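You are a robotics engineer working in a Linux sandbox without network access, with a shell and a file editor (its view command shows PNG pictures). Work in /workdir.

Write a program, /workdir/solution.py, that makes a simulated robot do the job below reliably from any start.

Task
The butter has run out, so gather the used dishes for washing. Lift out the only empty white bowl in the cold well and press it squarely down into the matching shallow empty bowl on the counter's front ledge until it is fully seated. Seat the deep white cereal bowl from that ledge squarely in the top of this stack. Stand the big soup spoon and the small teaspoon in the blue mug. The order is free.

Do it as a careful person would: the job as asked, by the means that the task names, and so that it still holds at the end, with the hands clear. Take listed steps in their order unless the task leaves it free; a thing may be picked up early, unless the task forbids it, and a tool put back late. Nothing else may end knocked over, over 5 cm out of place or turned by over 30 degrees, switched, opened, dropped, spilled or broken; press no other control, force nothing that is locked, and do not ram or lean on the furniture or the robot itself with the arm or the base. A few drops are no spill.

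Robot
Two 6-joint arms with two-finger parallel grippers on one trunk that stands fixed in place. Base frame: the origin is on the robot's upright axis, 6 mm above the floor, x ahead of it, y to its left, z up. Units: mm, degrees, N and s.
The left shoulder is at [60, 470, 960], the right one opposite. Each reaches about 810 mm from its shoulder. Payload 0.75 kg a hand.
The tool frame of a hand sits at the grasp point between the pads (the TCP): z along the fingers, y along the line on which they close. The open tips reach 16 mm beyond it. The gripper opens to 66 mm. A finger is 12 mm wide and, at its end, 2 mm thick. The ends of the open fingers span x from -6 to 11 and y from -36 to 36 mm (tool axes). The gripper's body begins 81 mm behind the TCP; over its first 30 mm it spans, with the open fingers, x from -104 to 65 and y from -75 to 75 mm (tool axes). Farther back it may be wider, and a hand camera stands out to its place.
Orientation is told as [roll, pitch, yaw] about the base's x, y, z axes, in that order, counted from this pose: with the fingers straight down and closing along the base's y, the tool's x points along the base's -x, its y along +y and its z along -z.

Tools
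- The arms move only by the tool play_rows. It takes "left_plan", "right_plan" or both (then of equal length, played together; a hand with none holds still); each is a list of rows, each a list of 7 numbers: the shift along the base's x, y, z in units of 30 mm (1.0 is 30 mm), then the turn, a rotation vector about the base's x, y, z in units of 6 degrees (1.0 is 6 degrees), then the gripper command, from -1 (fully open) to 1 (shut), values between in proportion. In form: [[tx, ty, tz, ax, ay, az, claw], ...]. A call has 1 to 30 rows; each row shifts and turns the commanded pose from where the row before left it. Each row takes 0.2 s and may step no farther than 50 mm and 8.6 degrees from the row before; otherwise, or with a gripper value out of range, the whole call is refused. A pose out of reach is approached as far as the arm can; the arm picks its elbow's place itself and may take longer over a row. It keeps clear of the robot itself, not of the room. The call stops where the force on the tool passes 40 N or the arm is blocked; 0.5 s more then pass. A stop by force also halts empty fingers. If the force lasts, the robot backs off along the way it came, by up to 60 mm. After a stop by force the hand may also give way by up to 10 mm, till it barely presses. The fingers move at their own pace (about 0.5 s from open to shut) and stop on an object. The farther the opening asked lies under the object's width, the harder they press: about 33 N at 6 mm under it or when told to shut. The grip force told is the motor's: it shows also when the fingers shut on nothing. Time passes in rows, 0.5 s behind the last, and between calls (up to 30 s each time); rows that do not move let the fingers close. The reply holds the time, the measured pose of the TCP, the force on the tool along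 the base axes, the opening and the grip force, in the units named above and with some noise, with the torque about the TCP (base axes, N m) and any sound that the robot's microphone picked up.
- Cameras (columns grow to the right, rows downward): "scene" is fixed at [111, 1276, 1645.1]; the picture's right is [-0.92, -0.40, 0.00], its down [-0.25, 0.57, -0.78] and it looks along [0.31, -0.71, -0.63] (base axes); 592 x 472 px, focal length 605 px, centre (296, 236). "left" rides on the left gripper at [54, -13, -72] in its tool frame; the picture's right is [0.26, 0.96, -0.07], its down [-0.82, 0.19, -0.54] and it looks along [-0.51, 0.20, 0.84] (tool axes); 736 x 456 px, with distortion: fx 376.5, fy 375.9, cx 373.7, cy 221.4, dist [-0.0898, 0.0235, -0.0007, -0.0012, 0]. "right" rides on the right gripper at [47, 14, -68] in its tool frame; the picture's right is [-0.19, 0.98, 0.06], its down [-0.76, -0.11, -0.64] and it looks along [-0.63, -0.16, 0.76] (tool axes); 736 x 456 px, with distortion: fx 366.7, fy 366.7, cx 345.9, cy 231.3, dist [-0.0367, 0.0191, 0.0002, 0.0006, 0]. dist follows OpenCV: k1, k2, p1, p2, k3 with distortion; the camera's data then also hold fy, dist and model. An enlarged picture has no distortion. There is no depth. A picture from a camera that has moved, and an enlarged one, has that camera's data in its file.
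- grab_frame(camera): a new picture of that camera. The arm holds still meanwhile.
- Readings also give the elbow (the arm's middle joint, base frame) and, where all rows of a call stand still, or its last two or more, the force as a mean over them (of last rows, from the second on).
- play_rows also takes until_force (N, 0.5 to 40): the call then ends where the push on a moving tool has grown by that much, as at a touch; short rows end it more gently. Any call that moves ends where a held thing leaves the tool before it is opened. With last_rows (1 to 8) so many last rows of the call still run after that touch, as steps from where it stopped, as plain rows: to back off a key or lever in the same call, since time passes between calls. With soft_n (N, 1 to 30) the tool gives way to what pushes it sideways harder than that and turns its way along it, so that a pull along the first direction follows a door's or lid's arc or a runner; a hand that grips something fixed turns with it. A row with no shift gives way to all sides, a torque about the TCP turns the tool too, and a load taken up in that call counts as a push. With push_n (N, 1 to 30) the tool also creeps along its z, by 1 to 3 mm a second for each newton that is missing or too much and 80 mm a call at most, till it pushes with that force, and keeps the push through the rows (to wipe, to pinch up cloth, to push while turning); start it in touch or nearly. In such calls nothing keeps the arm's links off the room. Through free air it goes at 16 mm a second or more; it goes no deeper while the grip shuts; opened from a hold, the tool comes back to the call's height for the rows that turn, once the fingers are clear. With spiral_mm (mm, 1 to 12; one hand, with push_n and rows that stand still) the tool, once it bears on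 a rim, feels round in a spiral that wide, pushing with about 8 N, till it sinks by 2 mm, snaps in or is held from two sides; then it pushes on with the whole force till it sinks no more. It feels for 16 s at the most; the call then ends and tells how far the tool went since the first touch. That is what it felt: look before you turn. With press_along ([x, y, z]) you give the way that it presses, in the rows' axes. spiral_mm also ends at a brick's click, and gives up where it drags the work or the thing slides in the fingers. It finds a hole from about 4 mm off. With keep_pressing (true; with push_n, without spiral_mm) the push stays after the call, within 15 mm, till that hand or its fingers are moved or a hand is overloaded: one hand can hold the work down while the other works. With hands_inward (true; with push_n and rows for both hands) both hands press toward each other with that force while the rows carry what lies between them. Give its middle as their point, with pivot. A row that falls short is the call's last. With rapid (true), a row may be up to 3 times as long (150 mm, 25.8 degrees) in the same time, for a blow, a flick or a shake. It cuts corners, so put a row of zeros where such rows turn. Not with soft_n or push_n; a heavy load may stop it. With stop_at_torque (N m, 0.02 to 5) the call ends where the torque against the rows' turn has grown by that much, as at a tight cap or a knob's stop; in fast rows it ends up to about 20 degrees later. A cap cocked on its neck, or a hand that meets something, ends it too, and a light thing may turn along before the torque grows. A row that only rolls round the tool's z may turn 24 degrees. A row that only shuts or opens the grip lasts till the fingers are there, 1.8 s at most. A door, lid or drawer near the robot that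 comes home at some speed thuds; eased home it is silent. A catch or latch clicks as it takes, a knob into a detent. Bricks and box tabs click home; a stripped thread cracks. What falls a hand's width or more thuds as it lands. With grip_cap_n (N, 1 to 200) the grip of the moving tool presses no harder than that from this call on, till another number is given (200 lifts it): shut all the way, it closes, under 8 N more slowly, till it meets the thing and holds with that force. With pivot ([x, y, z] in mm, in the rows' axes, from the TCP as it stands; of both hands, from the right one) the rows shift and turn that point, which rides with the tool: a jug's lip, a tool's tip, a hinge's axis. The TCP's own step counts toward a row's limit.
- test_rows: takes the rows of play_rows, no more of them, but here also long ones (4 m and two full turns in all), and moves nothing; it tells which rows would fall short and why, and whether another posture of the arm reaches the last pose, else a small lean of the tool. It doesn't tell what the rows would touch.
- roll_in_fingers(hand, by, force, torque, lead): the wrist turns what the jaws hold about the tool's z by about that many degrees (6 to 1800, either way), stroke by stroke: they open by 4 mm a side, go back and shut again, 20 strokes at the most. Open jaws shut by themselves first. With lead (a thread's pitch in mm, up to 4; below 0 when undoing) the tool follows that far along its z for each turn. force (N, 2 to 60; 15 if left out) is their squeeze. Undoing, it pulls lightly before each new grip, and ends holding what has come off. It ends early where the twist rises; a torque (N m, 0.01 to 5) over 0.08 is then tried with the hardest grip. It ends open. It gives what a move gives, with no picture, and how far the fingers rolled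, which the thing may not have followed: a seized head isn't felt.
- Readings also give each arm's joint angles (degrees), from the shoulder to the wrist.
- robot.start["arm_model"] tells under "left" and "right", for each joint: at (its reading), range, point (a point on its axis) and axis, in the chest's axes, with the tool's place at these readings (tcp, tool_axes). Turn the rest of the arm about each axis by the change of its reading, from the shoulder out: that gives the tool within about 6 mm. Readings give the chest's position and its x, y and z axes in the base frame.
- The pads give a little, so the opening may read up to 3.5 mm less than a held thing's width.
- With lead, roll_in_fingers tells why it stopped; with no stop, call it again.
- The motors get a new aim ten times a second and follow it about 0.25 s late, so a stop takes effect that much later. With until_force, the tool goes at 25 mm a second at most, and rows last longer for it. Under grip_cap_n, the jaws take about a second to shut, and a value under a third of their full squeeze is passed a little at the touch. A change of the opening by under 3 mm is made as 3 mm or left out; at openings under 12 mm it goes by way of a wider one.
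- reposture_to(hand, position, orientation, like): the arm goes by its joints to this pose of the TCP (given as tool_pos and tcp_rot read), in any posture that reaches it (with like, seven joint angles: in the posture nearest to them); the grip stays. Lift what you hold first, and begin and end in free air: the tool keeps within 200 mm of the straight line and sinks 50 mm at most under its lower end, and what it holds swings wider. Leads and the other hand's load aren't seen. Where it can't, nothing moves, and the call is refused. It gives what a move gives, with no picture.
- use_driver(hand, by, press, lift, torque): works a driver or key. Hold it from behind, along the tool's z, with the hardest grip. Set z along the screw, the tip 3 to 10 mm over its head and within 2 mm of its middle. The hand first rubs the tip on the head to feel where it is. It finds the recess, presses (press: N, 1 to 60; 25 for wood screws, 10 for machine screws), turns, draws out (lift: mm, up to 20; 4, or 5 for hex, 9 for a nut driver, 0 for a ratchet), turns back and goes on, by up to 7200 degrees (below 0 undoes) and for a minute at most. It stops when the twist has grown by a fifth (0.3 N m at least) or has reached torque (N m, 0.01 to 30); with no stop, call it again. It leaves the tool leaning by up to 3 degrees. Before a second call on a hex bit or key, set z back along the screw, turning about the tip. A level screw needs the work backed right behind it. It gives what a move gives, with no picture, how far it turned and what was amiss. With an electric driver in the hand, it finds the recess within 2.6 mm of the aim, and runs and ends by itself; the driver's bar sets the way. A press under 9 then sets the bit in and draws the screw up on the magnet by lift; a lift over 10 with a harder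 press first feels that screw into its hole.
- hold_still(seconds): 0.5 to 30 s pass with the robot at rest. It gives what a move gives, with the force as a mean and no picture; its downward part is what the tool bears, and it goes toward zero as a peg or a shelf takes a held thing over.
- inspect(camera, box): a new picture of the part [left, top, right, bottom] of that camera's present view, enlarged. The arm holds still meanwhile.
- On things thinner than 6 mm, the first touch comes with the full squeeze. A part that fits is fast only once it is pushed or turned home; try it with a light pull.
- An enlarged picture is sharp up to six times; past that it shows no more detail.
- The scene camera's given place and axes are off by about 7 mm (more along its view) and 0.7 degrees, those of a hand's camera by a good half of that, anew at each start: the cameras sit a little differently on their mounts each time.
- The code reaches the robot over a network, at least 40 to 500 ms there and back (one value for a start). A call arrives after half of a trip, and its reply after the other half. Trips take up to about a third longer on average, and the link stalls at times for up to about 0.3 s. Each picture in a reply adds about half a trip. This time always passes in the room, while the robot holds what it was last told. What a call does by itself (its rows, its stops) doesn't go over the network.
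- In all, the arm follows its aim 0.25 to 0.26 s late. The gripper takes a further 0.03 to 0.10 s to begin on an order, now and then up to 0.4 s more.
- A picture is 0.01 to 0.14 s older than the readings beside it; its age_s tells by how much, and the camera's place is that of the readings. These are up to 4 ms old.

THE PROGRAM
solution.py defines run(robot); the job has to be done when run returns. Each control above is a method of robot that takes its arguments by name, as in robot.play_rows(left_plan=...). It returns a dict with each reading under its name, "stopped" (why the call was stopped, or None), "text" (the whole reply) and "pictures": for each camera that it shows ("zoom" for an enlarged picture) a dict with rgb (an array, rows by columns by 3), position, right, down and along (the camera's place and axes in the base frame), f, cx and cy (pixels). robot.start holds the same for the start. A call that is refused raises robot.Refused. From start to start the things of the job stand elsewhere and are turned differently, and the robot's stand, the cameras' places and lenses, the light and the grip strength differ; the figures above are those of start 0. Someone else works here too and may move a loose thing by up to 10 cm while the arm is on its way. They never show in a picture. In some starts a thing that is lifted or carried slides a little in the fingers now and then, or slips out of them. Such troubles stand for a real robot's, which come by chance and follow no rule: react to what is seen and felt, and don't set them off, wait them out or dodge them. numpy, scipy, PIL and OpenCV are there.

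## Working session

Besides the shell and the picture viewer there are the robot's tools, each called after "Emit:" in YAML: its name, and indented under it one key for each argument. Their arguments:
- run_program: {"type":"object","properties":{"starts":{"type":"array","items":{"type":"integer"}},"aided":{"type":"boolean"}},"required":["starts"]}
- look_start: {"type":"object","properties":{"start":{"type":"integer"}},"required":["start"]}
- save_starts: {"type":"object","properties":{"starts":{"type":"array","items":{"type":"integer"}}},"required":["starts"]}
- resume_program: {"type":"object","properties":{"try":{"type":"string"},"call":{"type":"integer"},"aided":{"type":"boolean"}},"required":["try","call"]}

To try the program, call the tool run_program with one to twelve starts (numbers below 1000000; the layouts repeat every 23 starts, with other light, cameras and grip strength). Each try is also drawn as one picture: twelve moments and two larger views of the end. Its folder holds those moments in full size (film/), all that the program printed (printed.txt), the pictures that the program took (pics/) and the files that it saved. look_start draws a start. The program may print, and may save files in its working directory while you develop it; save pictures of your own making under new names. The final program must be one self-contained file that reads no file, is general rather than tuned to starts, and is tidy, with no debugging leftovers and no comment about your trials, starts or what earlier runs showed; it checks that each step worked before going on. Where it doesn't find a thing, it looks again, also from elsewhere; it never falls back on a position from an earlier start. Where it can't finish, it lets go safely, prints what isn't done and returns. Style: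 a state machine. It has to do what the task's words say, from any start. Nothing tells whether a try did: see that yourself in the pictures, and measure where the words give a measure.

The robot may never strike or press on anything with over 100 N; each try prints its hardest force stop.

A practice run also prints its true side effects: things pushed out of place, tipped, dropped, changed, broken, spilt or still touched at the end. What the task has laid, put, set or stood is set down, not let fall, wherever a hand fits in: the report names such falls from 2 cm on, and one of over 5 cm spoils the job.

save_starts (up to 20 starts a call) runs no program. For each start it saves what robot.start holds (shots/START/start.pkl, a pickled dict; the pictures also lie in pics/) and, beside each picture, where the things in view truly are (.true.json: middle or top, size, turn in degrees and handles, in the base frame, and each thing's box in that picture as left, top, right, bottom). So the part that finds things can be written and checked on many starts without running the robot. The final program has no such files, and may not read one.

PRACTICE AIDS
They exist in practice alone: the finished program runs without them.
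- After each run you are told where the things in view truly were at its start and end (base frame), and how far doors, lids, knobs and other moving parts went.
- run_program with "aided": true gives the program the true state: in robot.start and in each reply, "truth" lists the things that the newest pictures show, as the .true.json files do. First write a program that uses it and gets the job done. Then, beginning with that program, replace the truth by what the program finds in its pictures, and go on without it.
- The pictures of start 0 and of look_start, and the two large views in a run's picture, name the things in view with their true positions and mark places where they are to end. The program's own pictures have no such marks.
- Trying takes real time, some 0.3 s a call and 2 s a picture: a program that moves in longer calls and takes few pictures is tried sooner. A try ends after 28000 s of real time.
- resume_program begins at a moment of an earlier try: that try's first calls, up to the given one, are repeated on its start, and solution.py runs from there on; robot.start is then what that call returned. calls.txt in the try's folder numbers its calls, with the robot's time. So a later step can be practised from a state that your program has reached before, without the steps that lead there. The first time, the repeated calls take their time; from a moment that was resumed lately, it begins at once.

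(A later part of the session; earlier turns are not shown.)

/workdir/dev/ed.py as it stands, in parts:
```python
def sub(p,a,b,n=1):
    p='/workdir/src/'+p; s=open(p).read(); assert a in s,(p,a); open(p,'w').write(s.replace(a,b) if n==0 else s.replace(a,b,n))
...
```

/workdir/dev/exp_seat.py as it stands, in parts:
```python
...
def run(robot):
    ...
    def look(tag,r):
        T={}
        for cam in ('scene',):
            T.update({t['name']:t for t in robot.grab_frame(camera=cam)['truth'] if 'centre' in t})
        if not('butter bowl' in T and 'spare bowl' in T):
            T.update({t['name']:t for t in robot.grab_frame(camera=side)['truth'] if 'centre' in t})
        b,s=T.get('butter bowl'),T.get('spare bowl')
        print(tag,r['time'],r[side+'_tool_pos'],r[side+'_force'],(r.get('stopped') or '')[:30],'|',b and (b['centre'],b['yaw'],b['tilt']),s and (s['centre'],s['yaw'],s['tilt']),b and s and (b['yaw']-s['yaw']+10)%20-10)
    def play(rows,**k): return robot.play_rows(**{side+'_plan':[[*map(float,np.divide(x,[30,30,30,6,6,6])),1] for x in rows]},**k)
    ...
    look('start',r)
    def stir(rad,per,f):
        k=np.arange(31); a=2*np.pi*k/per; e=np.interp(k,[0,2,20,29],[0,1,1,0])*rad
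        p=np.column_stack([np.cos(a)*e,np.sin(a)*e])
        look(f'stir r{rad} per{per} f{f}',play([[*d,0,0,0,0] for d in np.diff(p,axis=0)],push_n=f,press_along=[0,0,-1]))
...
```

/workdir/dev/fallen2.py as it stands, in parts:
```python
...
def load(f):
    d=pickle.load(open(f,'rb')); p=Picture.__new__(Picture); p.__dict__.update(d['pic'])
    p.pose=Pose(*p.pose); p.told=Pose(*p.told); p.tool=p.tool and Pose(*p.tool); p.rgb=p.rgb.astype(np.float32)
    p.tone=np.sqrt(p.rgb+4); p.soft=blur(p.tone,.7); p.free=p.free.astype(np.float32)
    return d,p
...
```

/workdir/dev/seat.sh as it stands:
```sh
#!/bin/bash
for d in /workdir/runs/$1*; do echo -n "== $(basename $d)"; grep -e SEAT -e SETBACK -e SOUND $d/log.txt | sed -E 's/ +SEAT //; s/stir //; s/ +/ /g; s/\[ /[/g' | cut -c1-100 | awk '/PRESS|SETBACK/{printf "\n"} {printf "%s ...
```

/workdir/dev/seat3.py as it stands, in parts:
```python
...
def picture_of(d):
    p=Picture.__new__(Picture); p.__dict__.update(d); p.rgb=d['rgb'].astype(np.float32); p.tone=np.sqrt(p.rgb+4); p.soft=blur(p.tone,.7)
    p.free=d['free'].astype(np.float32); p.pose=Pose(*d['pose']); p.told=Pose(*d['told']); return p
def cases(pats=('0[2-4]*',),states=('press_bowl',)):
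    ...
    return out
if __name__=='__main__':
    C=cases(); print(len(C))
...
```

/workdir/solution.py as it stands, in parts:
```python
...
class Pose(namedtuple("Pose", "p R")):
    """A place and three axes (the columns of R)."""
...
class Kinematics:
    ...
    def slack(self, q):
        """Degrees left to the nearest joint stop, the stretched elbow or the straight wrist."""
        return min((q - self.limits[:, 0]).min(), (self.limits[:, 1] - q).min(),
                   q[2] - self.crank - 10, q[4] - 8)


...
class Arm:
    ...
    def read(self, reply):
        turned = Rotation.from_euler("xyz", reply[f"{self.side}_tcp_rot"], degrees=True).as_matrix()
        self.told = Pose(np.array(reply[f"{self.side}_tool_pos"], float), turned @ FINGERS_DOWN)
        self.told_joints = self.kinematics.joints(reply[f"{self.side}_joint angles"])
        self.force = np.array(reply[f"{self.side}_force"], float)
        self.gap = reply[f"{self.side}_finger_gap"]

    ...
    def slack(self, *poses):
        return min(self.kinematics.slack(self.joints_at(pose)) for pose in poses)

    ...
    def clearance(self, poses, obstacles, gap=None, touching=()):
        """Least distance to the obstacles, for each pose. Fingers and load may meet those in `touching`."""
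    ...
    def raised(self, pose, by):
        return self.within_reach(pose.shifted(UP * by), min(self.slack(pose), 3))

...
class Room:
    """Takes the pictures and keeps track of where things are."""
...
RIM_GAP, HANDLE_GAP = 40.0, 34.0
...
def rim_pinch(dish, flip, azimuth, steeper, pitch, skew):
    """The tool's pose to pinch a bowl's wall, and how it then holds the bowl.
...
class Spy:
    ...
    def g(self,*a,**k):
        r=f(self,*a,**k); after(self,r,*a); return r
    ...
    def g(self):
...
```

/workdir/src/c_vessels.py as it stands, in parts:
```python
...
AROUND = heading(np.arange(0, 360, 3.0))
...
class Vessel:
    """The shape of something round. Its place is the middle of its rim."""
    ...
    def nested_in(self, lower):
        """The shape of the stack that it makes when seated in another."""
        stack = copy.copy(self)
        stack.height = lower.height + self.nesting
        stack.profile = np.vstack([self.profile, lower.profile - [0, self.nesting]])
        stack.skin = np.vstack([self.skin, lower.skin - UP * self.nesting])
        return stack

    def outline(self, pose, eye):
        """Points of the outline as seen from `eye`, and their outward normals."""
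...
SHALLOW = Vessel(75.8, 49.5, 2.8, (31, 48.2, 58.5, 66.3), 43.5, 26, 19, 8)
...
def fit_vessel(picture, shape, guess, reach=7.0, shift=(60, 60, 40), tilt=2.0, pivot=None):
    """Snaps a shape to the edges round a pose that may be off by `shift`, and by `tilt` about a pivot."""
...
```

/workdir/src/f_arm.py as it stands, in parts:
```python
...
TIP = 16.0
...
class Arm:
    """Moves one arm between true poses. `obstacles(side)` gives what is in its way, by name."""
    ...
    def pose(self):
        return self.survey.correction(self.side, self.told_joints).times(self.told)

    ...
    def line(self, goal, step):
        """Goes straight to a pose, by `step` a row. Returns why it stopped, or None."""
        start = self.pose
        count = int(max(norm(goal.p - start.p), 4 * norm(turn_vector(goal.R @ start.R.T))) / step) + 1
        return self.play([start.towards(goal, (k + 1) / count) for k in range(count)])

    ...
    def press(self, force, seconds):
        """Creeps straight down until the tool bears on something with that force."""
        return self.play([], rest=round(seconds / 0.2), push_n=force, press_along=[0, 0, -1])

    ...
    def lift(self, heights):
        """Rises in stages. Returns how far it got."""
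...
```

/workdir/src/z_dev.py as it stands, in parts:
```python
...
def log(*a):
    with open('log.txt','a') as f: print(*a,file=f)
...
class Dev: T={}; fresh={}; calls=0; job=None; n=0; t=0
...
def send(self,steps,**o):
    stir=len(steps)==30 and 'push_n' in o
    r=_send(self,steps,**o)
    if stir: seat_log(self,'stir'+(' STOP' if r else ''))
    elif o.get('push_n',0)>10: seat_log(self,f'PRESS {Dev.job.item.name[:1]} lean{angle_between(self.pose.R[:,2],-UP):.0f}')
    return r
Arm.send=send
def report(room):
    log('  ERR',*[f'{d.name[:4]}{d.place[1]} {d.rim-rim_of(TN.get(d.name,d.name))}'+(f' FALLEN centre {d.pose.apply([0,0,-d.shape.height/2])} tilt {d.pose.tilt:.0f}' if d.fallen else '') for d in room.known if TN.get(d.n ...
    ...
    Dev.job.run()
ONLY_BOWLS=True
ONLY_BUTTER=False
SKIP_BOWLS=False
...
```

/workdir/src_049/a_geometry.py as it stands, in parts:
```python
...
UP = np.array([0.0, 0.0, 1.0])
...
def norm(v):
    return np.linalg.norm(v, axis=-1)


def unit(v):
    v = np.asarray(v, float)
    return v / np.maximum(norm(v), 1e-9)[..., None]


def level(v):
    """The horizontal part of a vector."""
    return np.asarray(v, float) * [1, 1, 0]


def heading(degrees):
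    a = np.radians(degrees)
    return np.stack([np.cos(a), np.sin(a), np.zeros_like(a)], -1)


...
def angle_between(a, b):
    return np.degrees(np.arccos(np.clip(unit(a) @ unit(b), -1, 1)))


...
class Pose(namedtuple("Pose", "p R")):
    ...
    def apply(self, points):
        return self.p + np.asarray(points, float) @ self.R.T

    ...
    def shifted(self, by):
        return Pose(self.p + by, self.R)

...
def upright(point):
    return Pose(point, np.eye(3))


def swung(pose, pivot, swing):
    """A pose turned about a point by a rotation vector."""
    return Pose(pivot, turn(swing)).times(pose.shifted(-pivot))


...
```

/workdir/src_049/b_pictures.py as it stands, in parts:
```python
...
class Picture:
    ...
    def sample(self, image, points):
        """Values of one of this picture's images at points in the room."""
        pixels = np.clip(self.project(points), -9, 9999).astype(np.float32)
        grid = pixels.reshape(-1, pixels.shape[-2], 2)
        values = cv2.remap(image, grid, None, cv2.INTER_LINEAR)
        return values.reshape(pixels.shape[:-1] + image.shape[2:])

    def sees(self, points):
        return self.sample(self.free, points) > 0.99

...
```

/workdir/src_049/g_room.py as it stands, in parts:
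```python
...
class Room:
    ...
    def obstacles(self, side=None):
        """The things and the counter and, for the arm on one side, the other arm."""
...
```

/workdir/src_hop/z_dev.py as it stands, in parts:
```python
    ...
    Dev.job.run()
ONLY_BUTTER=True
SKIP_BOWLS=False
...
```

```bash
cd /workdir && for d in runs/0[2-5]*/log.txt; do grep -m1 GRASP $d | awk -v d=$d '{split(d,a,"start"); split(a[2],b,"/"); print b[1]%23, $5}'; done | sort -n | awk '{v[$1]=v[$1]" "$2} END{for(k=0;k<23;k++) print k":"v[k]}'; cat dev/fake.py | head -30; ls runs/055_start157/pics | head -30 | tr '\n' ' '
```

```text
0: 24 25
1: 32 32 32 33 33 33 33 34 34
2: 28 29 29 29 35
3: 31 31 32
4: 10 10 10 11 11 11 11 11 11 12 12 12 12 12 12 9 9
5: 17 18 19 19 20 33
6: 32 32 33 36 48
7: 31 32 32 32 33 34 35
8: 10 10 11 11 11 11 11 9
9: 1 2 2 3 5 6
10: 32 32 33
11: 26 26
12: 26 26 27 74
13: 15 16 16 17 17 17 18 18 18 19 19 19 20 20
14: 24 25 26
15: 23 23 23
16: 26 26 26 27
17: 22 24 24
18: 30 30 30 30
19: 10 11 11 13 5 6 7 7 8
20: 21 28 28 28 28 28 29 29
21: 26 27 27 27 28 28 89
22: 6 7 7 7 7
from lib import *
import json
def counter_dir(s):
    for k in (s,s+23,s-23):
        if k in starts():
            st,T=load(k)
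            for t in T.values():
                if 'switch' in t['name']: return np.cross(unit(t['axis']),UP)
                if 'thermostat' in t['name']: return unit(t['axis'])
                if 'drawer' in t['name']: return -unit(t['axis'])
    return heading(load(s)[1]['butter bowl']['yaw']+90)
class FakeRobot:
    def __init__(s,st): s.start=st
def layout(s):
    T={}
    for k in (s+23,s):
        if k in starts(): st,t=load(k); dz=t['butter bowl']['centre'][2]; T.update(t)
    u=counter_dir(s); v=np.cross(UP,u); zc=T['mug']['foot_top_z'][0]; b=rim_of(T,'butter bowl')
    sw=np.array(T['fridge switch']['centre']) if 'fridge switch' in T else b-378*u-250*v
    edge=level(b)-u*((b-sw)@u-284.6)+UP*zc; cc=edge+95*u-v*((b-sw)@v-85); cc[2]=b[2]
    return st,T,Counter(edge,u),cc
000_left.json 000_left.png 000_right.json 000_right.png 000_scene.json 000_scene.png 001_scene.json 001_scene.png 002_zoom.json 002_zoom.png 003_zoom.json 003_zoom.png 004_zoom.json 004_zoom.png 005_zoom.json 005_zoom.png 006_zoom.json 006_zoom.png 009_left.json 009_left.png 011_left.json 011_left.png 014_left.json 014_left.png 018_left.json 018_left.png 020_left.json 020_left.png 023_left.json 023_left.png 
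```

```bash
cd /workdir && python - <<'E'
import sys; sys.path.insert(0,'dev')
from ed import *
sub('z_dev.py','def report(room):','''_bg=bowl_grasp
def bowl_grasp(arm,dish):
    r=_bg(arm,dish); log('  bowl_grasp',round(r.score),round(r.clearance))
    st={k:v for k,v in arm.robot.start.items() if k!='truth'}
    pickle.dump(dict(start=st,side=arm.side,value={k:v for k,v in arm.survey.value.items() if isinstance(k,tuple) and k[0] in('left','right')},obst={k:(type(v).__name__,tuple(v)) for k,v in arm.obstacles(arm.side).items()},pose=tuple(dish.pose),name=dish.name),open(f'g{Dev.calls:03d}.pkl','wb'))
    return r
def report(room):''')
sub('z_dev.py','ONLY_BUTTER=False','ONLY_BUTTER=True'); sub('z_dev.py','ONLY_BOWLS=True','ONLY_BOWLS=False')
open('src/z_dev.py','a').write('''
VARS=[(12,7,8,1),(12,7,8,-1),(12,7,18,1),(12,7,18,-1),(9,7,18,1),(12,10,18,1),(9,7,8,1),(12,5,18,1)]
_wi=Arm.work_in
def work_in(self,force):
    rows=np.arange(31)
    for rad,per,f,sg in VARS:
        log('  SEAT PRESS',rad,per,f,sg)
        path=heading(sg*rows*360/per)*np.interp(rows,[0,2,20,29],[0,rad,rad,0])[:,None]
        self.send(np.pad(np.diff(path,axis=0),((0,0),(0,3))),push_n=f,press_along=[0,0,-1])
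        off=level(np.subtract(Dev.T['butter bowl']['centre'],self.pose.apply([2.5,0,TIP])))
        if norm(off)>9:
            p=self.pose; self.lift((20,)); self.line(p.shifted(off+UP*12),10); self.press(18,2)
    return self.pose.p[2]
Arm.work_in=work_in
''')
E
./build.sh
```

```text
2337 solution.py
```

Emit:
run_program:
  starts: [157,151,79]
  aided: true

```text
start 157: the program ran to its end; ended at 183 s after 96 calls; force stops 6, the hardest at 40 N; side effects: none; picture: runs/056_start157/film.png
truly, at the start (base frame, mm): butter bowl middle [690.0, 643.0, 797.0], turned -87.0 degrees; spare bowl top [518.0, 607.0, 912.0], turned -78.0 degrees; cereal bowl middle [508.0, 803.0, 940.0], turned -88.0 degrees; butter bowl top [690.0, 643.0, 778.0], turned -87.0 degrees; soup spoon middle [341.0, 442.0, 916.0], turned -92.0 degrees; teaspoon middle [452.0, 169.0, 913.0], turned -78.0 degrees; tumbler middle [506.0, -586.0, 949.0], turned -93.0 degrees; tumbler middle [501.0, -696.0, 949.0], turned -93.0 degrees; mug middle [604.0, -431.0, 954.0], turned -113.0 degrees; cold well thermostat middle [325.0, 850.0, 796.0], turned to -25.0 degrees (shut -75.0, open 75.0); lid middle [459.0, -876.0, 1111.0], turned to -0.0 degrees (shut 0.0, open 82.0); orange juice paddle middle [693.0, -666.0, 1081.0], turned to -0.0 degrees (shut 0.0, open 22.0)
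truly, at the end (base frame, mm): butter bowl middle [560.0, 619.0, 940.0], turned -158.0 degrees; spare bowl top [560.0, 619.0, 912.0], turned -78.0 degrees; cereal bowl middle [508.0, 803.0, 940.0], turned -88.0 degrees; butter bowl top [560.0, 619.0, 921.0], turned -158.0 degrees; soup spoon middle [341.0, 442.0, 916.0], turned -92.0 degrees; teaspoon middle [452.0, 169.0, 913.0], turned -78.0 degrees; mug middle [503.0, 425.0, 954.0], turned 172.0 degrees; tumbler middle [506.0, -586.0, 949.0], turned -93.0 degrees; tumbler middle [501.0, -696.0, 949.0], turned -93.0 degrees; mug middle [604.0, -431.0, 954.0], turned -113.0 degrees; spare bowl middle [560.0, 619.0, 931.0], turned -78.0 degrees; lid middle [459.0, -876.0, 1111.0], turned to -0.0 degrees (shut 0.0, open 82.0); orange juice paddle middle [693.0, -666.0, 1081.0], turned to -0.0 degrees (shut 0.0, open 22.0)
truly, parts that move: cold well thermostat turns from -75 (shut) to 75 (open) degrees: -25 at the start, -25 to -25 on the way, -25 at the end; lid turns from 0 (shut) to 82 (open) degrees: -0 at the start, -0 to -0 on the way, -0 at the end; orange juice paddle turns from 0 (shut) to 22 (open) degrees: -0 at the start, -0 to -0 on the way, -0 at the end
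Setback: the butter bowl can't be reached
Setback: the butter bowl can't be reached
Setback: the butter bowl can't be reached
Setback: the butter bowl can't be reached
Setback: the butter bowl can't be reached
All done.

start 151: the program ran to its end; ended at 170 s after 96 calls; force stops 4, the hardest at 40 N; side effects: none; picture: runs/056_start151/film.png
truly, at the start (base frame, mm): butter bowl middle [656.0, 171.0, 784.0], turned -85.0 degrees; spare bowl top [442.0, 135.0, 899.0], turned -86.0 degrees; cereal bowl middle [439.0, 309.0, 927.0], turned 28.0 degrees; butter bowl top [656.0, 171.0, 765.0], turned -85.0 degrees; soup spoon middle [348.0, -107.0, 902.0], turned 179.0 degrees; teaspoon middle [527.0, -257.0, 900.0], turned 94.0 degrees; spare bowl middle [442.0, 135.0, 918.0], turned -86.0 degrees; mug middle [502.0, -82.0, 941.0], turned 180.0 degrees; fridge switch middle [274.0, -82.0, 786.0], turned to 10.0 degrees (shut -10.0, open 10.0); fridge thermostat middle [268.0, -167.0, 783.0], turned to -25.0 degrees (shut -75.0, open 75.0); cold well thermostat middle [262.0, 353.0, 783.0], turned to -25.0 degrees (shut -75.0, open 75.0); foil lid middle [602.0, -19.0, 821.0], its own corners [[574.0, -23.0, 822.0], [612.0, -47.0, 830.0], [630.0, -14.0, 819.0], [593.0, 8.0, 813.0]], 100% lying open; cooling switch middle [268.0, 438.0, 786.0], turned to 10.0 degrees (shut -10.0, open 10.0); foil lid middle [620.0, 54.0, 819.0], its own corners [[599.0, 73.0, 812.0], [605.0, 28.0, 809.0], [641.0, 35.0, 825.0], [633.0, 78.0, 828.0]], 100% lying open; foil lid middle [621.0, 24.0, 825.0], its own corners [[597.0, 23.0, 809.0], [613.0, 6.0, 849.0], [646.0, 25.0, 840.0], [629.0, 41.0, 802.0]], 64% lying open
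truly, at the end (base frame, mm): butter bowl middle [471.0, 112.0, 927.0], turned -29.0 degrees; spare bowl top [471.0, 112.0, 899.0], turned -89.0 degrees; cereal bowl middle [439.0, 309.0, 927.0], turned 28.0 degrees; butter bowl top [471.0, 112.0, 908.0], turned -29.0 degrees; soup spoon middle [348.0, -107.0, 902.0], turned 179.0 degrees; teaspoon middle [527.0, -257.0, 900.0], turned 94.0 degrees; kitchen scale tare button middle [527.0, -507.0, 912.0], slid to -0.0 (shut 0.0, open 2.0); kitchen scale middle [629.0, -507.0, 902.0], turned -122.0 degrees; side plate middle [394.0, 840.0, 934.0], turned -94.0 degrees
truly, parts that move: fridge switch turns from -10 (shut) to 10 (open) degrees: 10 at the start, 10 to 10 on the way, 10 at the end; fridge thermostat turns from -75 (shut) to 75 (open) degrees: -25 at the start, -25 to -25 on the way, -25 at the end; cold well thermostat turns from -75 (shut) to 75 (open) degrees: -25 at the start, -25 to -25 on the way, -25 at the end; cooling switch turns from -10 (shut) to 10 (open) degrees: 10 at the start, 10 to 10 on the way, 10 at the end; canopy light switch turns from -10 (shut) to 10 (open) degrees: 10 at the start, 10 to 10 on the way, 10 at the end; kitchen scale tare button slides from 0 (shut) to 2 (open) mm: -0 at the start, -0 to -0 on the way, -0 at the end
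All done.

start 79: the program ran to its end; ended at 170 s after 80 calls; force stops 1, the hardest at 40 N; side effects: none; picture: runs/056_start79/film.png
truly, at the start (base frame, mm): butter bowl middle [611.0, -325.0, 789.0], turned -96.0 degrees; spare bowl top [402.0, -355.0, 904.0], turned -99.0 degrees; cereal bowl middle [422.0, -171.0, 932.0], turned -127.0 degrees; butter bowl top [611.0, -325.0, 770.0], turned -96.0 degrees; soup spoon middle [416.0, -848.0, 907.0], turned 90.0 degrees; teaspoon middle [312.0, -413.0, 905.0], turned -80.0 degrees; side plate middle [374.0, 311.0, 939.0], turned -41.0 degrees; side plate middle [374.0, 311.0, 932.0], turned -46.0 degrees; spare bowl middle [402.0, -355.0, 923.0], turned -99.0 degrees; side plate middle [374.0, 311.0, 926.0], turned -34.0 degrees; side plate middle [374.0, 311.0, 920.0], turned -34.0 degrees; side plate middle [374.0, 311.0, 914.0], turned -40.0 degrees; side plate middle [374.0, 311.0, 908.0], turned -54.0 degrees; mug middle [317.0, -567.0, 945.0], turned -150.0 degrees; plate cupboard drawer middle [490.0, 401.0, 777.0], slid to 0.0 (shut 0.0, open 475.0); cold well thermostat middle [242.0, -122.0, 788.0], turned to -25.0 degrees (shut -75.0, open 75.0)
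truly, at the end (base frame, mm): butter bowl middle [422.0, -347.0, 931.0], turned -57.0 degrees; spare bowl top [422.0, -347.0, 904.0], turned -97.0 degrees; cereal bowl middle [422.0, -171.0, 932.0], turned -127.0 degrees; butter bowl top [422.0, -347.0, 912.0], turned -57.0 degrees; soup spoon middle [416.0, -848.0, 907.0], turned 90.0 degrees; mug top [332.0, -558.0, 905.0], turned -150.0 degrees; teaspoon middle [312.0, -413.0, 905.0], turned -80.0 degrees; mug middle [317.0, -567.0, 945.0], turned -150.0 degrees; side plate middle [374.0, 311.0, 939.0], turned -41.0 degrees; side plate middle [374.0, 311.0, 932.0], turned -46.0 degrees; side plate middle [374.0, 311.0, 926.0], turned -34.0 degrees; spare bowl middle [422.0, -347.0, 923.0], turned -97.0 degrees; side plate middle [374.0, 311.0, 920.0], turned -34.0 degrees; side plate middle [374.0, 311.0, 914.0], turned -40.0 degrees; side plate middle [374.0, 311.0, 908.0], turned -54.0 degrees; fridge thermostat middle [215.0, -641.0, 788.0], turned to -25.0 degrees (shut -75.0, open 75.0)
truly, parts that move: plate cupboard drawer slides from 0 (shut) to 475 (open) mm: 0 at the start, 0 to 0 on the way, 0 at the end; cold well thermostat turns from -75 (shut) to 75 (open) degrees: -25 at the start, -25 to -25 on the way, -25 at the end; fridge switch turns from -10 (shut) to 10 (open) degrees: 10 at the start, 10 to 10 on the way, 10 at the end; fridge thermostat turns from -75 (shut) to 75 (open) degrees: -25 at the start, -25 to -25 on the way, -25 at the end
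All done.
```

```bash
cd /workdir && dev/seat.sh 056 | sed 's/PRESS //' | tr '\n' '|' | sed 's/==/\n==/g'; echo; grep bowl_grasp runs/056_start157/log.txt
```

```text
== 056_start151|b lean1 z925.4 th-4/10t1 base[436 139]y-86; |12 7 8 1; z923.5 th0/8t0 base[438 139]y-86; |b lean3 z924.1 th0/9t0 base[438 139]y-86; |12 7 8 -1; z924.2 th0/8t0 base[446 135]y-87; |12 7 18 1; STOP z924.9 th0/8t0 base[448 133]y-88; |12 7 18 -1; STOP z928.7 th0/8t0 base[454 131]y-87; |9 7 18 1; z925.9 th0/8t0 base[462 122]y-88; |12 10 18 1; STOP z928.4 th0/8t0 base[462 122]y-88; |9 7 8 1; z926.2 th0/8t0 base[467 116]y-88; |12 5 18 1; z926.5 th0/8t0 base[473 110]y-89; |
== 056_start157|SETBACK Setback("the butter bowl can't be reached"); |SETBACK Setback("the butter bowl can't be reached"); |SETBACK Setback("the butter bowl can't be reached"); |SETBACK Setback("the butter bowl can't be reached"); |SETBACK Setback("the butter bowl can't be reached"); |b lean1 z940.6 th6/11t1 base[518 607]y-77; |12 7 8 1; z939.1 th0/9t0 base[530 608]y-78; |b lean3 z939.2 th0/9t0 base[530 608]y-78; |12 7 8 -1; z939.5 th0/9t0 base[536 609]y-78; |12 7 18 1; STOP z942.4 th0/9t0 base[537 610]y-78; |12 7 18 -1; STOP z943.4 th0/9t0 base[548 617]y-77; |9 7 18 1; z940.7 th0/9t0 base[554 618]y-78; |12 10 18 1; STOP z941.9 th0/9t0 base[553 618]y-78; |9 7 8 1; z941.6 th0/9t0 base[559 618]y-78; |12 5 18 1; STOP z941.9 th0/9t0 base[560 619]y-78; |b lean29 z941.5 th0/9t0 base[560 619]y-78; |
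== 056_start79|b lean1 z932.9 th8/10t2 base[401 -351]y-94; |12 7 8 1; z931.0 th0/8t0 base[408 -349]y-94; |12 7 8 -1; z930.8 th0/8t0 base[410 -345]y-95; |12 7 18 1; z931.2 th0/8t0 base[415 -346]y-96; |12 7 18 -1; z930.7 th0/8t0 base[417 -344]y-96; |9 7 18 1; z930.9 th0/8t0 base[415 -345]y-96; |12 10 18 1; z931.0 th0/8t0 base[419 -347]y-97; |9 7 8 1; z930.7 th0/8t0 base[416 -347]y-97; |b lean4 z931.2 th0/8t0 base[416 -347]y-97; |12 5 18 1; z931.4 th0/8t0 base[423 -347]y-97; |
  bowl_grasp -33 -11
  bowl_grasp -33 -11
  bowl_grasp -33 -11
  bowl_grasp -33 -11
  bowl_grasp -33 -11
  bowl_grasp -2 7
```

```bash
cd /workdir && sed -n 1,32p src/a_geometry.py && cat > dev/seat4.py <<'E'
from seat3 import *
from scipy.optimize import minimize
from multiprocessing import Pool
LIP=Vessel(SHALLOW.radius,6,2.8)
STACK=SHALLOW.nested_in(SHALLOW)
def rim_gap(picture,rim,power=0.5,w=0.6):
    eye=picture.pose.p
    near=AROUND@unit(level(eye-rim))
    def edge(pose):
        points,normals=LIP.outline(pose,eye)
        d=(picture.sample(picture.soft,points-w*normals)-picture.sample(picture.soft,points+w*normals)).mean(1)*picture.sees(points)
        return np.tanh(d/power)
    def rating(x):
        low=upright(rim+x[:3]-UP*x[3]/2)
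        top=swung(low.shifted(UP*x[3]),low.p+UP*33,[*x[4:],0])
        e=edge(top)
        return np.where(near>0.3,e,np.abs(e)).sum()+np.abs(edge(low))[near>0.1].sum()
    best=None
    for dz in (8.5,11):
        x0=np.array([0,0,-4,dz,0,0.])
        r=minimize(lambda x:-rating(x),x0,method='Nelder-Mead',options=dict(initial_simplex=np.vstack([x0,x0+np.eye(6)]),xatol=.03,fatol=.02,maxfev=900))
        if best is None or r.fun<best.fun: best=r
    return best
def one(c):
    p=picture_of(c['P']['pic']); f=fit_vessel(p,STACK,upright(c['rim']),12,tilt=.3)
    if f is None: return None
    r=rim_gap(p,f.pose.p)
    return c['name'],c['th'],c['dz'],c['tilt'],90-angle_between(p.pose.p-c['rim'],UP),r.x[3],norm(r.x[4:]),-r.fun,f.support
if __name__=='__main__':
    C=cases()
    with Pool(4) as P: R=[r for r in P.map(one,C) if r]
    pickle.dump(R,open('/tmp/R.pkl','wb'))
    A=np.array([r[1:] for r in R]); err=A[:,4]-A[:,1]
    for lo,hi in((0,40),(40,50),(50,57),(57,90)):
        m=(A[:,3]>=lo)&(A[:,3]<hi); print(lo,hi,m.sum(),'aligned',np.sort(A[m&(A[:,0]==0),4]).round(1),'perched(err)',np.sort(err[m&(np.abs(A[:,0])>=4)]).round(1))
E
cd dev && time python seat4.py
```

```text
"""Gather the used dishes: stack the two bowls in the shallow one, stand both spoons in the mug.

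`Job`, at the end, is the state machine. After a look round, each thing goes through these states:

    bowl:   find -> take -> carry -> nest -> square -> press
    spoon:  find -> take -> (shift, and find again) -> view -> carry -> stand -> check

A state whose check fails raises `Setback`; `recover` then gets the hand clear and the thing is sought anew.
`Room` finds things by their outlines in the pictures, `Survey` fits their places together with the errors of
the arms and cameras, and `Arm` moves a hand between true poses.

Units are millimetres, degrees and newtons, in the robot's base frame.
"""
import contextlib
import copy
import itertools
from collections import namedtuple

import cv2
import numpy as np
from scipy.interpolate import PchipInterpolator
from scipy.ndimage import gaussian_filter1d
from scipy.spatial.transform import Rotation

# ------------------------------------------------------------------ geometry

UP = np.array([0.0, 0.0, 1.0])
ZERO = np.zeros(3)
FINGERS_DOWN = np.diag([-1.0, 1.0, -1.0])
SIDES = ("left", "right")


0 40 50 aligned [8.3 8.4 8.4 8.5 8.5 8.5 8.5 8.6 8.6 8.6 8.7 8.7 8.7 8.8 8.8 8.8 8.8 8.9 8.9 8.9 8.9 9.  9.1 9.1 9.2 9.2 9.2 9.6 9.8] perched(err) [-0.8 -0.6 -0.4 -0.4 -0.2 -0.1 -0.   0.   0.1  0.1  0.2  0.2  0.3]
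40 50 35 aligned [8.1 8.2 8.4 8.5 8.7 8.8 8.8 8.8 8.9 9.  9.1 9.1 9.1 9.3 9.3 9.3 9.4 9.4 9.4 9.4 9.5 9.5 9.5 9.7 9.9 9.9] perched(err) [-0.9  0.3  0.9  2.9]
50 57 33 aligned [ 8.6  8.7  8.7  9.   9.3  9.3  9.3  9.7  9.8 10.4 10.5 10.6 10.7 11.  11.1 12.8] perched(err) [-1.8 -1.1 -0.8 -0.7 -0.6  0.1  0.2  0.6  0.6  0.9  1.7  1.7  2.2]
57 90 22 aligned [-1.7  0.4  1.2  1.6  1.6  2.3  8.2  9.   9.3  9.8  9.8 10.  10.  10.1 10.1 10.8] perched(err) [1.1 2.  2.2 2.4]
real	0m11.454s
user	0m20.464s
sys	0m0.614s
```

```bash
cd /workdir && python - <<'E'
s=open('dev/exp_seat.py').read()
s=s[:s.index("    def stir(")]+'''    o=np.subtract(r[side+'_tool_pos'][:2],[60,470 if side=='left' else -470]); o=o/np.linalg.norm(o); B=np.array([o,[-o[1],o[0]]])
    def stir(rr,rt,per,f):
        k=np.arange(31); a=2*np.pi*k/per; e=np.interp(k,[0,2,20,29],[0,1,1,0])
        p=np.column_stack([np.cos(a)*e*rr,np.sin(a)*e*rt])@B
        look(f'stir {rr} {rt} per{per} f{f}',play([[*d,0,0,0,0] for d in np.diff(p,axis=0)],push_n=f,press_along=[0,0,-1]))
    for v in PLAN: stir(*v)
    play([[0,0,20,0,0,0]]*5)
PLAN=[(5,16,7,8)]*4
'''
open('dev/exp_seat.py','w').write(s)
E
cp dev/exp_seat.py solution.py; grep -m1 "'push_n': 18" runs/055_start15[17]/log.txt | cut -c1-60
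```

```text
runs/055_start151/log.txt:     play 56 l 0 {'push_n': 18, 'p
runs/055_start157/log.txt:     play 68 l 0 {'push_n': 18, 'p
```

Emit:
resume_program:
  try: "024_start77"
  call: 56
  aided: true

```text
start 77: the program ran to its end; ended at 111 s after 10 calls; force stops 0; side effects: none; picture: runs/057_start77/film.png
truly, at the start (base frame, mm): butter bowl middle [707.0, 335.0, 781.0], turned -89.0 degrees; spare bowl top [506.0, 290.0, 896.0], turned -90.0 degrees; cereal bowl middle [536.0, 475.0, 924.0], turned -101.0 degrees; butter bowl top [707.0, 335.0, 762.0], turned -89.0 degrees; soup spoon middle [517.0, -135.0, 899.0], turned 77.0 degrees; teaspoon middle [379.0, 11.0, 897.0], turned -81.0 degrees; spare bowl middle [506.0, 290.0, 915.0], turned -90.0 degrees; mug middle [539.0, 134.0, 937.0], turned -105.0 degrees; cold well thermostat middle [344.0, 539.0, 780.0], turned to -25.0 degrees (shut -75.0, open 75.0); kitchen scale tare button middle [640.0, -454.0, 909.0], slid to -0.0 (shut 0.0, open 2.0); foil lid middle [678.0, 213.0, 815.0], its own corners [[659.0, 234.0, 809.0], [662.0, 189.0, 806.0], [698.0, 193.0, 822.0], [693.0, 236.0, 824.0]], 100% lying open; foil lid middle [678.0, 183.0, 822.0], its own corners [[653.0, 184.0, 806.0], [668.0, 166.0, 846.0], [702.0, 183.0, 837.0], [687.0, 199.0, 799.0]], 64% lying open; cream cheese portion middle [682.0, 214.0, 808.0], turned -84.0 degrees; glass cupboard drawer middle [498.0, -518.0, 770.0], slid to 0.0 (shut 0.0, open 475.0); foil lid middle [655.0, 142.0, 817.0], its own corners [[627.0, 140.0, 819.0], [663.0, 114.0, 827.0], [684.0, 145.0, 816.0], [648.0, 169.0, 809.0]], 100% lying open
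truly, at the end (base frame, mm): butter bowl middle [503.0, 293.0, 923.0], turned -27.0 degrees; spare bowl top [503.0, 293.0, 896.0], turned -87.0 degrees; cereal bowl middle [536.0, 475.0, 924.0], turned -101.0 degrees; butter bowl top [503.0, 293.0, 905.0], turned -27.0 degrees; soup spoon middle [517.0, -135.0, 899.0], turned 77.0 degrees; teaspoon middle [379.0, 11.0, 897.0], turned -81.0 degrees; spare bowl middle [503.0, 293.0, 915.0], turned -87.0 degrees; mug middle [539.0, 134.0, 937.0], turned -105.0 degrees; foil lid middle [678.0, 213.0, 815.0], its own corners [[659.0, 234.0, 809.0], [662.0, 189.0, 806.0], [698.0, 193.0, 822.0], [693.0, 236.0, 824.0]], 100% lying open; foil lid middle [678.0, 183.0, 821.0], its own corners [[653.0, 184.0, 806.0], [668.0, 167.0, 846.0], [702.0, 183.0, 837.0], [687.0, 199.0, 799.0]], 65% lying open; cream cheese portion middle [682.0, 214.0, 808.0], turned -84.0 degrees; foil lid middle [655.0, 142.0, 817.0], its own corners [[627.0, 140.0, 819.0], [663.0, 114.0, 826.0], [684.0, 145.0, 816.0], [648.0, 169.0, 809.0]], 100% lying open; foil lid middle [680.0, 174.0, 802.0], its own corners [[652.0, 170.0, 801.0], [688.0, 149.0, 818.0], [709.0, 178.0, 802.0], [673.0, 198.0, 786.0]], 100% lying open; foil lid middle [685.0, 143.0, 818.0], its own corners [[673.0, 129.0, 840.0], [700.0, 166.0, 834.0], [697.0, 157.0, 796.0], [671.0, 123.0, 803.0]], 22% lying open; cream cheese portion middle [698.0, 209.0, 786.0], turned -82.0 degrees; cream cheese portion middle [692.0, 139.0, 818.0], turned 54.0 degrees
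truly, parts that move: cold well thermostat turns from -75 (shut) to 75 (open) degrees: -25 at the start, -25 to -25 on the way, -25 at the end; kitchen scale tare button slides from 0 (shut) to 2 (open) mm: -0 at the start, -0 to -0 on the way, -0 at the end; glass cupboard drawer slides from 0 (shut) to 475 (open) mm: 0 at the start, 0 to 0 on the way, 0 at the end
start 83.1 [505.3, 289.8, 923.3] [2.1, 0.8, 23.5]  | ([500.0, 292.0, 926.0], -17.0, 1) ([501.0, 293.0, 915.0], -87.0, 0) -10.0
stir 5 16 per7 f8 89.7 [505.0, 286.5, 923.1] [4.2, -1.9, 21.7]  | ([501.0, 292.0, 925.0], -20.0, 1) ([501.0, 292.0, 915.0], -87.0, 0) 7.0
stir 5 16 per7 f8 96.4 [504.9, 285.9, 922.7] [6.8, -4.6, 23.0]  | ([502.0, 292.0, 925.0], -22.0, 0) ([502.0, 292.0, 915.0], -87.0, 0) 5.0
stir 5 16 per7 f8 103.0 [504.6, 286.0, 920.9] [3.4, -2.2, 21.6]  | ([502.0, 292.0, 923.0], -27.0, 0) ([502.0, 292.0, 915.0], -87.0, 0) 0.0
stir 5 16 per7 f8 109.7 [504.4, 285.8, 920.9] [5.5, -3.8, 22.0]  | ([503.0, 293.0, 923.0], -27.0, 0) ([503.0, 293.0, 915.0], -87.0, 0) 0.0
```

```bash
cd /workdir && sed -i 's/^PLAN=.*/PLAN=[(6,21,7,8)]*4/' dev/exp_seat.py && cp dev/exp_seat.py solution.py
```

```text
(no output)
```

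Emit:
resume_program:
  try: "055_start157"
  call: 68
  aided: true

```text
start 157: the program ran to its end; ended at 154 s after 10 calls; force stops 2, the hardest at 40 N; side effects: none; picture: runs/058_start157/film.png
truly, at the start (base frame, mm): butter bowl middle [690.0, 643.0, 797.0], turned -87.0 degrees; spare bowl top [518.0, 607.0, 912.0], turned -78.0 degrees; cereal bowl middle [508.0, 803.0, 940.0], turned -88.0 degrees; butter bowl top [690.0, 643.0, 778.0], turned -87.0 degrees; soup spoon middle [341.0, 442.0, 916.0], turned -92.0 degrees; teaspoon middle [452.0, 169.0, 913.0], turned -78.0 degrees; tumbler middle [506.0, -586.0, 949.0], turned -93.0 degrees; tumbler middle [501.0, -696.0, 949.0], turned -93.0 degrees; mug middle [604.0, -431.0, 954.0], turned -113.0 degrees; cold well thermostat middle [325.0, 850.0, 796.0], turned to -25.0 degrees (shut -75.0, open 75.0); lid middle [459.0, -876.0, 1111.0], turned to -0.0 degrees (shut 0.0, open 82.0); orange juice paddle middle [693.0, -666.0, 1081.0], turned to -0.0 degrees (shut 0.0, open 22.0)
truly, at the end (base frame, mm): butter bowl middle [525.0, 626.0, 940.0], turned -156.0 degrees; spare bowl top [525.0, 626.0, 912.0], turned -76.0 degrees; cereal bowl middle [508.0, 803.0, 940.0], turned -88.0 degrees; butter bowl top [525.0, 626.0, 921.0], turned -156.0 degrees; soup spoon middle [341.0, 442.0, 916.0], turned -92.0 degrees; teaspoon middle [452.0, 169.0, 913.0], turned -78.0 degrees; spare bowl middle [525.0, 626.0, 931.0], turned -76.0 degrees; mug middle [503.0, 425.0, 954.0], turned 172.0 degrees; foil lid middle [664.0, 529.0, 832.0], its own corners [[645.0, 549.0, 825.0], [648.0, 504.0, 822.0], [684.0, 509.0, 838.0], [679.0, 552.0, 841.0]], 100% lying open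; foil lid middle [664.0, 499.0, 838.0], its own corners [[640.0, 500.0, 822.0], [654.0, 482.0, 862.0], [688.0, 499.0, 853.0], [673.0, 515.0, 815.0]], 66% lying open; foil lid middle [642.0, 458.0, 834.0], its own corners [[614.0, 455.0, 835.0], [650.0, 429.0, 842.0], [671.0, 461.0, 832.0], [635.0, 484.0, 826.0]], 100% lying open; foil lid middle [667.0, 490.0, 818.0], its own corners [[638.0, 485.0, 817.0], [675.0, 465.0, 835.0], [695.0, 494.0, 818.0], [659.0, 513.0, 803.0]], 100% lying open; foil lid middle [672.0, 459.0, 834.0], its own corners [[660.0, 445.0, 856.0], [686.0, 481.0, 851.0], [684.0, 473.0, 812.0], [659.0, 438.0, 819.0]], 22% lying open; cream cheese portion middle [645.0, 484.0, 796.0], turned -134.0 degrees; cream cheese portion middle [684.0, 524.0, 802.0], turned -81.0 degrees; foil lid middle [713.0, 521.0, 826.0], its own corners [[685.0, 524.0, 825.0], [716.0, 493.0, 814.0], [742.0, 519.0, 826.0], [711.0, 548.0, 837.0]], 100% lying open
truly, parts that move: cold well thermostat turns from -75 (shut) to 75 (open) degrees: -25 at the start, -25 to -25 on the way, -25 at the end; lid turns from 0 (shut) to 82 (open) degrees: -0 at the start, -0 to -0 on the way, -0 at the end; orange juice paddle turns from 0 (shut) to 22 (open) degrees: -0 at the start, -0 to -0 on the way, -0 at the end; fridge switch turns from -10 (shut) to 10 (open) degrees: 10 at the start, 10 to 10 on the way, 10 at the end; cooling switch turns from -10 (shut) to 10 (open) degrees: 10 at the start, 10 to 10 on the way, 10 at the end; canopy light switch turns from -10 (shut) to 10 (open) degrees: 10 at the start, 10 to 10 on the way, 10 at the end; fridge thermostat turns from -75 (shut) to 75 (open) degrees: -25 at the start, -25 to -25 on the way, -25 at the end
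start 122.8 [520.2, 608.9, 939.1] [8.4, 1.8, 25.5]  | ([519.0, 607.0, 942.0], -153.0, 2) ([518.0, 607.0, 931.0], -77.0, 0) 4.0
stir 6 21 per7 f8 130.3 [521.9, 607.0, 937.5] [10.0, 0.9, 24.0]  | ([520.0, 614.0, 940.0], -157.0, 0) ([520.0, 614.0, 931.0], -77.0, 0) 0.0
stir 6 21 per7 f8 137.4 [522.5, 606.1, 937.5] [9.6, 1.2, 24.7]  | ([521.0, 615.0, 940.0], -156.0, 0) ([521.0, 615.0, 931.0], -76.0, 0) 0.0
stir 6 21 per7 f8 144.6 [522.8, 607.0, 937.3] [8.6, 1.0, 22.9]  | ([523.0, 620.0, 940.0], -156.0, 0) ([523.0, 620.0, 931.0], -76.0, 0) 0.0
stir 6 21 per7 f8 151.9 [522.9, 607.4, 937.3] [9.2, 1.2, 23.4]  | ([525.0, 626.0, 940.0], -156.0, 0) ([525.0, 626.0, 931.0], -76.0, 0) 0.0
```

Emit:
resume_program:
  try: "055_start151"
  call: 56
  aided: true

```text
start 151: the program ran to its end; ended at 118 s after 10 calls; force stops 1, the hardest at 40 N; side effects: none; picture: runs/059_start151/film.png
truly, at the start (base frame, mm): butter bowl middle [656.0, 171.0, 784.0], turned -85.0 degrees; spare bowl top [442.0, 135.0, 899.0], turned -86.0 degrees; cereal bowl middle [439.0, 309.0, 927.0], turned 28.0 degrees; butter bowl top [656.0, 171.0, 765.0], turned -85.0 degrees; soup spoon middle [348.0, -107.0, 902.0], turned 179.0 degrees; teaspoon middle [527.0, -257.0, 900.0], turned 94.0 degrees; spare bowl middle [442.0, 135.0, 918.0], turned -86.0 degrees; mug middle [502.0, -82.0, 941.0], turned 180.0 degrees; fridge switch middle [274.0, -82.0, 786.0], turned to 10.0 degrees (shut -10.0, open 10.0); fridge thermostat middle [268.0, -167.0, 783.0], turned to -25.0 degrees (shut -75.0, open 75.0); cold well thermostat middle [262.0, 353.0, 783.0], turned to -25.0 degrees (shut -75.0, open 75.0); foil lid middle [602.0, -19.0, 821.0], its own corners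 [[574.0, -23.0, 822.0], [612.0, -47.0, 830.0], [630.0, -14.0, 819.0], [593.0, 8.0, 813.0]], 100% lying open; cooling switch middle [268.0, 438.0, 786.0], turned to 10.0 degrees (shut -10.0, open 10.0); foil lid middle [620.0, 54.0, 819.0], its own corners [[599.0, 73.0, 812.0], [605.0, 28.0, 809.0], [641.0, 35.0, 825.0], [633.0, 78.0, 828.0]], 100% lying open; foil lid middle [621.0, 24.0, 825.0], its own corners [[597.0, 23.0, 809.0], [613.0, 6.0, 849.0], [646.0, 25.0, 840.0], [629.0, 41.0, 802.0]], 64% lying open
truly, at the end (base frame, mm): butter bowl middle [457.0, 144.0, 926.0], turned -124.0 degrees; spare bowl top [457.0, 144.0, 899.0], turned -84.0 degrees; cereal bowl middle [439.0, 309.0, 927.0], turned 28.0 degrees; butter bowl top [457.0, 144.0, 908.0], turned -124.0 degrees; soup spoon middle [348.0, -107.0, 902.0], turned 179.0 degrees; teaspoon middle [527.0, -257.0, 900.0], turned 94.0 degrees; spare bowl middle [457.0, 144.0, 918.0], turned -84.0 degrees; mug middle [502.0, -82.0, 941.0], turned 180.0 degrees; foil lid middle [620.0, 54.0, 819.0], its own corners [[599.0, 73.0, 812.0], [605.0, 28.0, 809.0], [640.0, 35.0, 825.0], [633.0, 78.0, 828.0]], 100% lying open; foil lid middle [621.0, 24.0, 825.0], its own corners [[597.0, 23.0, 809.0], [613.0, 6.0, 849.0], [646.0, 25.0, 840.0], [629.0, 41.0, 802.0]], 64% lying open; cream cheese portion middle [624.0, 18.0, 820.0], turned -43.0 degrees; foil lid middle [602.0, -19.0, 821.0], its own corners [[574.0, -23.0, 822.0], [612.0, -47.0, 829.0], [630.0, -14.0, 819.0], [593.0, 8.0, 813.0]], 100% lying open; foil lid middle [625.0, 15.0, 805.0], its own corners [[596.0, 9.0, 804.0], [634.0, -10.0, 821.0], [653.0, 21.0, 805.0], [616.0, 38.0, 789.0]], 100% lying open; cream cheese portion middle [640.0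, 51.0, 789.0], turned -78.0 degrees; cream cheese portion middle [639.0, -20.0, 821.0], turned 58.0 degrees; foil lid middle [669.0, 49.0, 812.0], its own corners [[640.0, 50.0, 812.0], [673.0, 21.0, 800.0], [698.0, 48.0, 813.0], [666.0, 75.0, 824.0]], 100% lying open
truly, parts that move: fridge switch turns from -10 (shut) to 10 (open) degrees: 10 at the start, 10 to 10 on the way, 10 at the end; fridge thermostat turns from -75 (shut) to 75 (open) degrees: -25 at the start, -25 to -25 on the way, -25 at the end; cold well thermostat turns from -75 (shut) to 75 (open) degrees: -25 at the start, -25 to -25 on the way, -25 at the end; cooling switch turns from -10 (shut) to 10 (open) degrees: 10 at the start, 10 to 10 on the way, 10 at the end; canopy light switch turns from -10 (shut) to 10 (open) degrees: 10 at the start, 10 to 10 on the way, 10 at the end
start 89.2 [452.2, 140.8, 926.4] [5.7, -6.0, 23.2]  | ([445.0, 138.0, 929.0], -134.0, 2) ([444.0, 137.0, 918.0], -85.0, 0) -9.0
stir 6 21 per7 f8 96.1 [451.8, 137.3, 925.3] [8.1, -9.5, 23.7]  | ([449.0, 138.0, 928.0], -130.0, 0) ([449.0, 138.0, 918.0], -85.0, 0) -5.0
stir 6 21 per7 f8 102.8 [452.7, 136.8, 923.9] [8.2, -9.8, 22.4]  | ([452.0, 140.0, 927.0], -125.0, 0) ([452.0, 140.0, 918.0], -85.0, 0) 0.0
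stir 6 21 per7 f8 109.6 [452.3, 136.5, 923.9] [8.2, -10.1, 22.9]  | ([455.0, 141.0, 926.0], -124.0, 0) ([455.0, 141.0, 918.0], -84.0, 0) 0.0
stir 6 21 per7 f8 116.4 [452.2, 136.3, 923.9] [6.9, -10.3, 23.3]  | ([457.0, 144.0, 926.0], -124.0, 0) ([457.0, 144.0, 918.0], -84.0, 0) 0.0
```

```bash
cd /workdir && cp solution_049.py solution.py && cat > dev/grasp19.py <<'E'
import sys,pickle,glob,time
sys.path.insert(0,'/workdir')
import solution_049 as S
from solution_049 import *
np.set_printoptions(precision=1,suppress=True,linewidth=200)
def case(f):
    G=pickle.load(open(f,'rb'))
    class R:
        start=G['start']
        class Refused(Exception): pass
    room=Room(R()); room.survey.value.update(G['value']); arm=room.arms[G['side']]
    ob={k:getattr(S,t)(*v) for k,(t,v) in G['obst'].items()}; arm.obstacles=lambda side:ob
    class D: pose=Pose(*G['pose']); shape=SHALLOW; name=G['name']
    return arm,D,ob,G
if __name__=='__main__':
  for f in sorted(glob.glob('/workdir/runs/056_start157/g*.pkl'))[::5]:
    arm,D,ob,G=case(f); t=time.time(); g=bowl_grasp(arm,D)
    print(f[-8:],D.pose.p,G['value']['left','joints'],round(g.score),round(g.clearance),g.pose.p,round(arm.slack(g.pose),1),round(time.time()-t,1),{k:round(arm.clearance([g.pose,arm.raised(g.pose,50)],{k:v},RIM_GAP,[D.name,'food']).min()) for k,v in ob.items()})
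    best={}
    for flip,az,st,pi,sk in itertools.product((1,-1),range(-90,91,10),(0,15,30,45),range(-50,51,10),(-25,0,25)):
        pose,_=rim_pinch(D,flip,az,st,pi,sk)
        if arm.slack(pose)<.5: continue
        c=arm.clearance([pose,arm.raised(pose,50)],ob,RIM_GAP,[D.name,'food']).min()
        if c>best.get((flip,az),(-99,))[0]: best[flip,az]=(round(c),st,pi,sk)
    print({k:v for k,v in best.items() if v[0]>-3})
E
python dev/grasp19.py
```

```text
g021.pkl [690.4 641.7 822.2] [ 1.3 -0.5  0.3 -3.9 -0.6 -1.5] -33 -11 [646.9 583.1 819.2] 1.3 1.5 {'shallow bowl': -10, 'cereal bowl': 148, 'butter bowl': 67, 'blue mug': 17, ('handle', 22): 33, ('handle', 45): 45, ('handle', 66): 60, 'food': 59, ('heaped bowl', 0): -7, 'counter': -11, 'arm': 932, 'hand': 833}
{(1, -50): (8, 45, 10, 25), (1, 60): (4, 45, -40, 25), (1, 70): (-1, 45, -20, -25), (-1, -60): (-1, 45, -10, 25), (-1, -50): (4, 45, -20, 0)}
g031.pkl [689.6 642.9 821.8] [ 1.4 -0.6  0.4 -3.9 -0.7 -1.5] -2 7 [738.9 586.8 818.9] 0.8 1.2 {'shallow bowl': 17, 'cereal bowl': 138, 'butter bowl': 39, 'blue mug': 71, ('handle', 22): 77, ('handle', 45): 84, ('handle', 66): 94, 'food': 50, ('heaped bowl', 0): 7, 'counter': 29, 'arm': 966, 'hand': 868}
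{(1, -50): (8, 45, 10, 25), (1, 60): (3, 45, -40, 25), (1, 70): (-2, 45, -20, -25), (-1, -60): (-1, 45, -10, 25), (-1, -50): (4, 45, -20, 0)}
```

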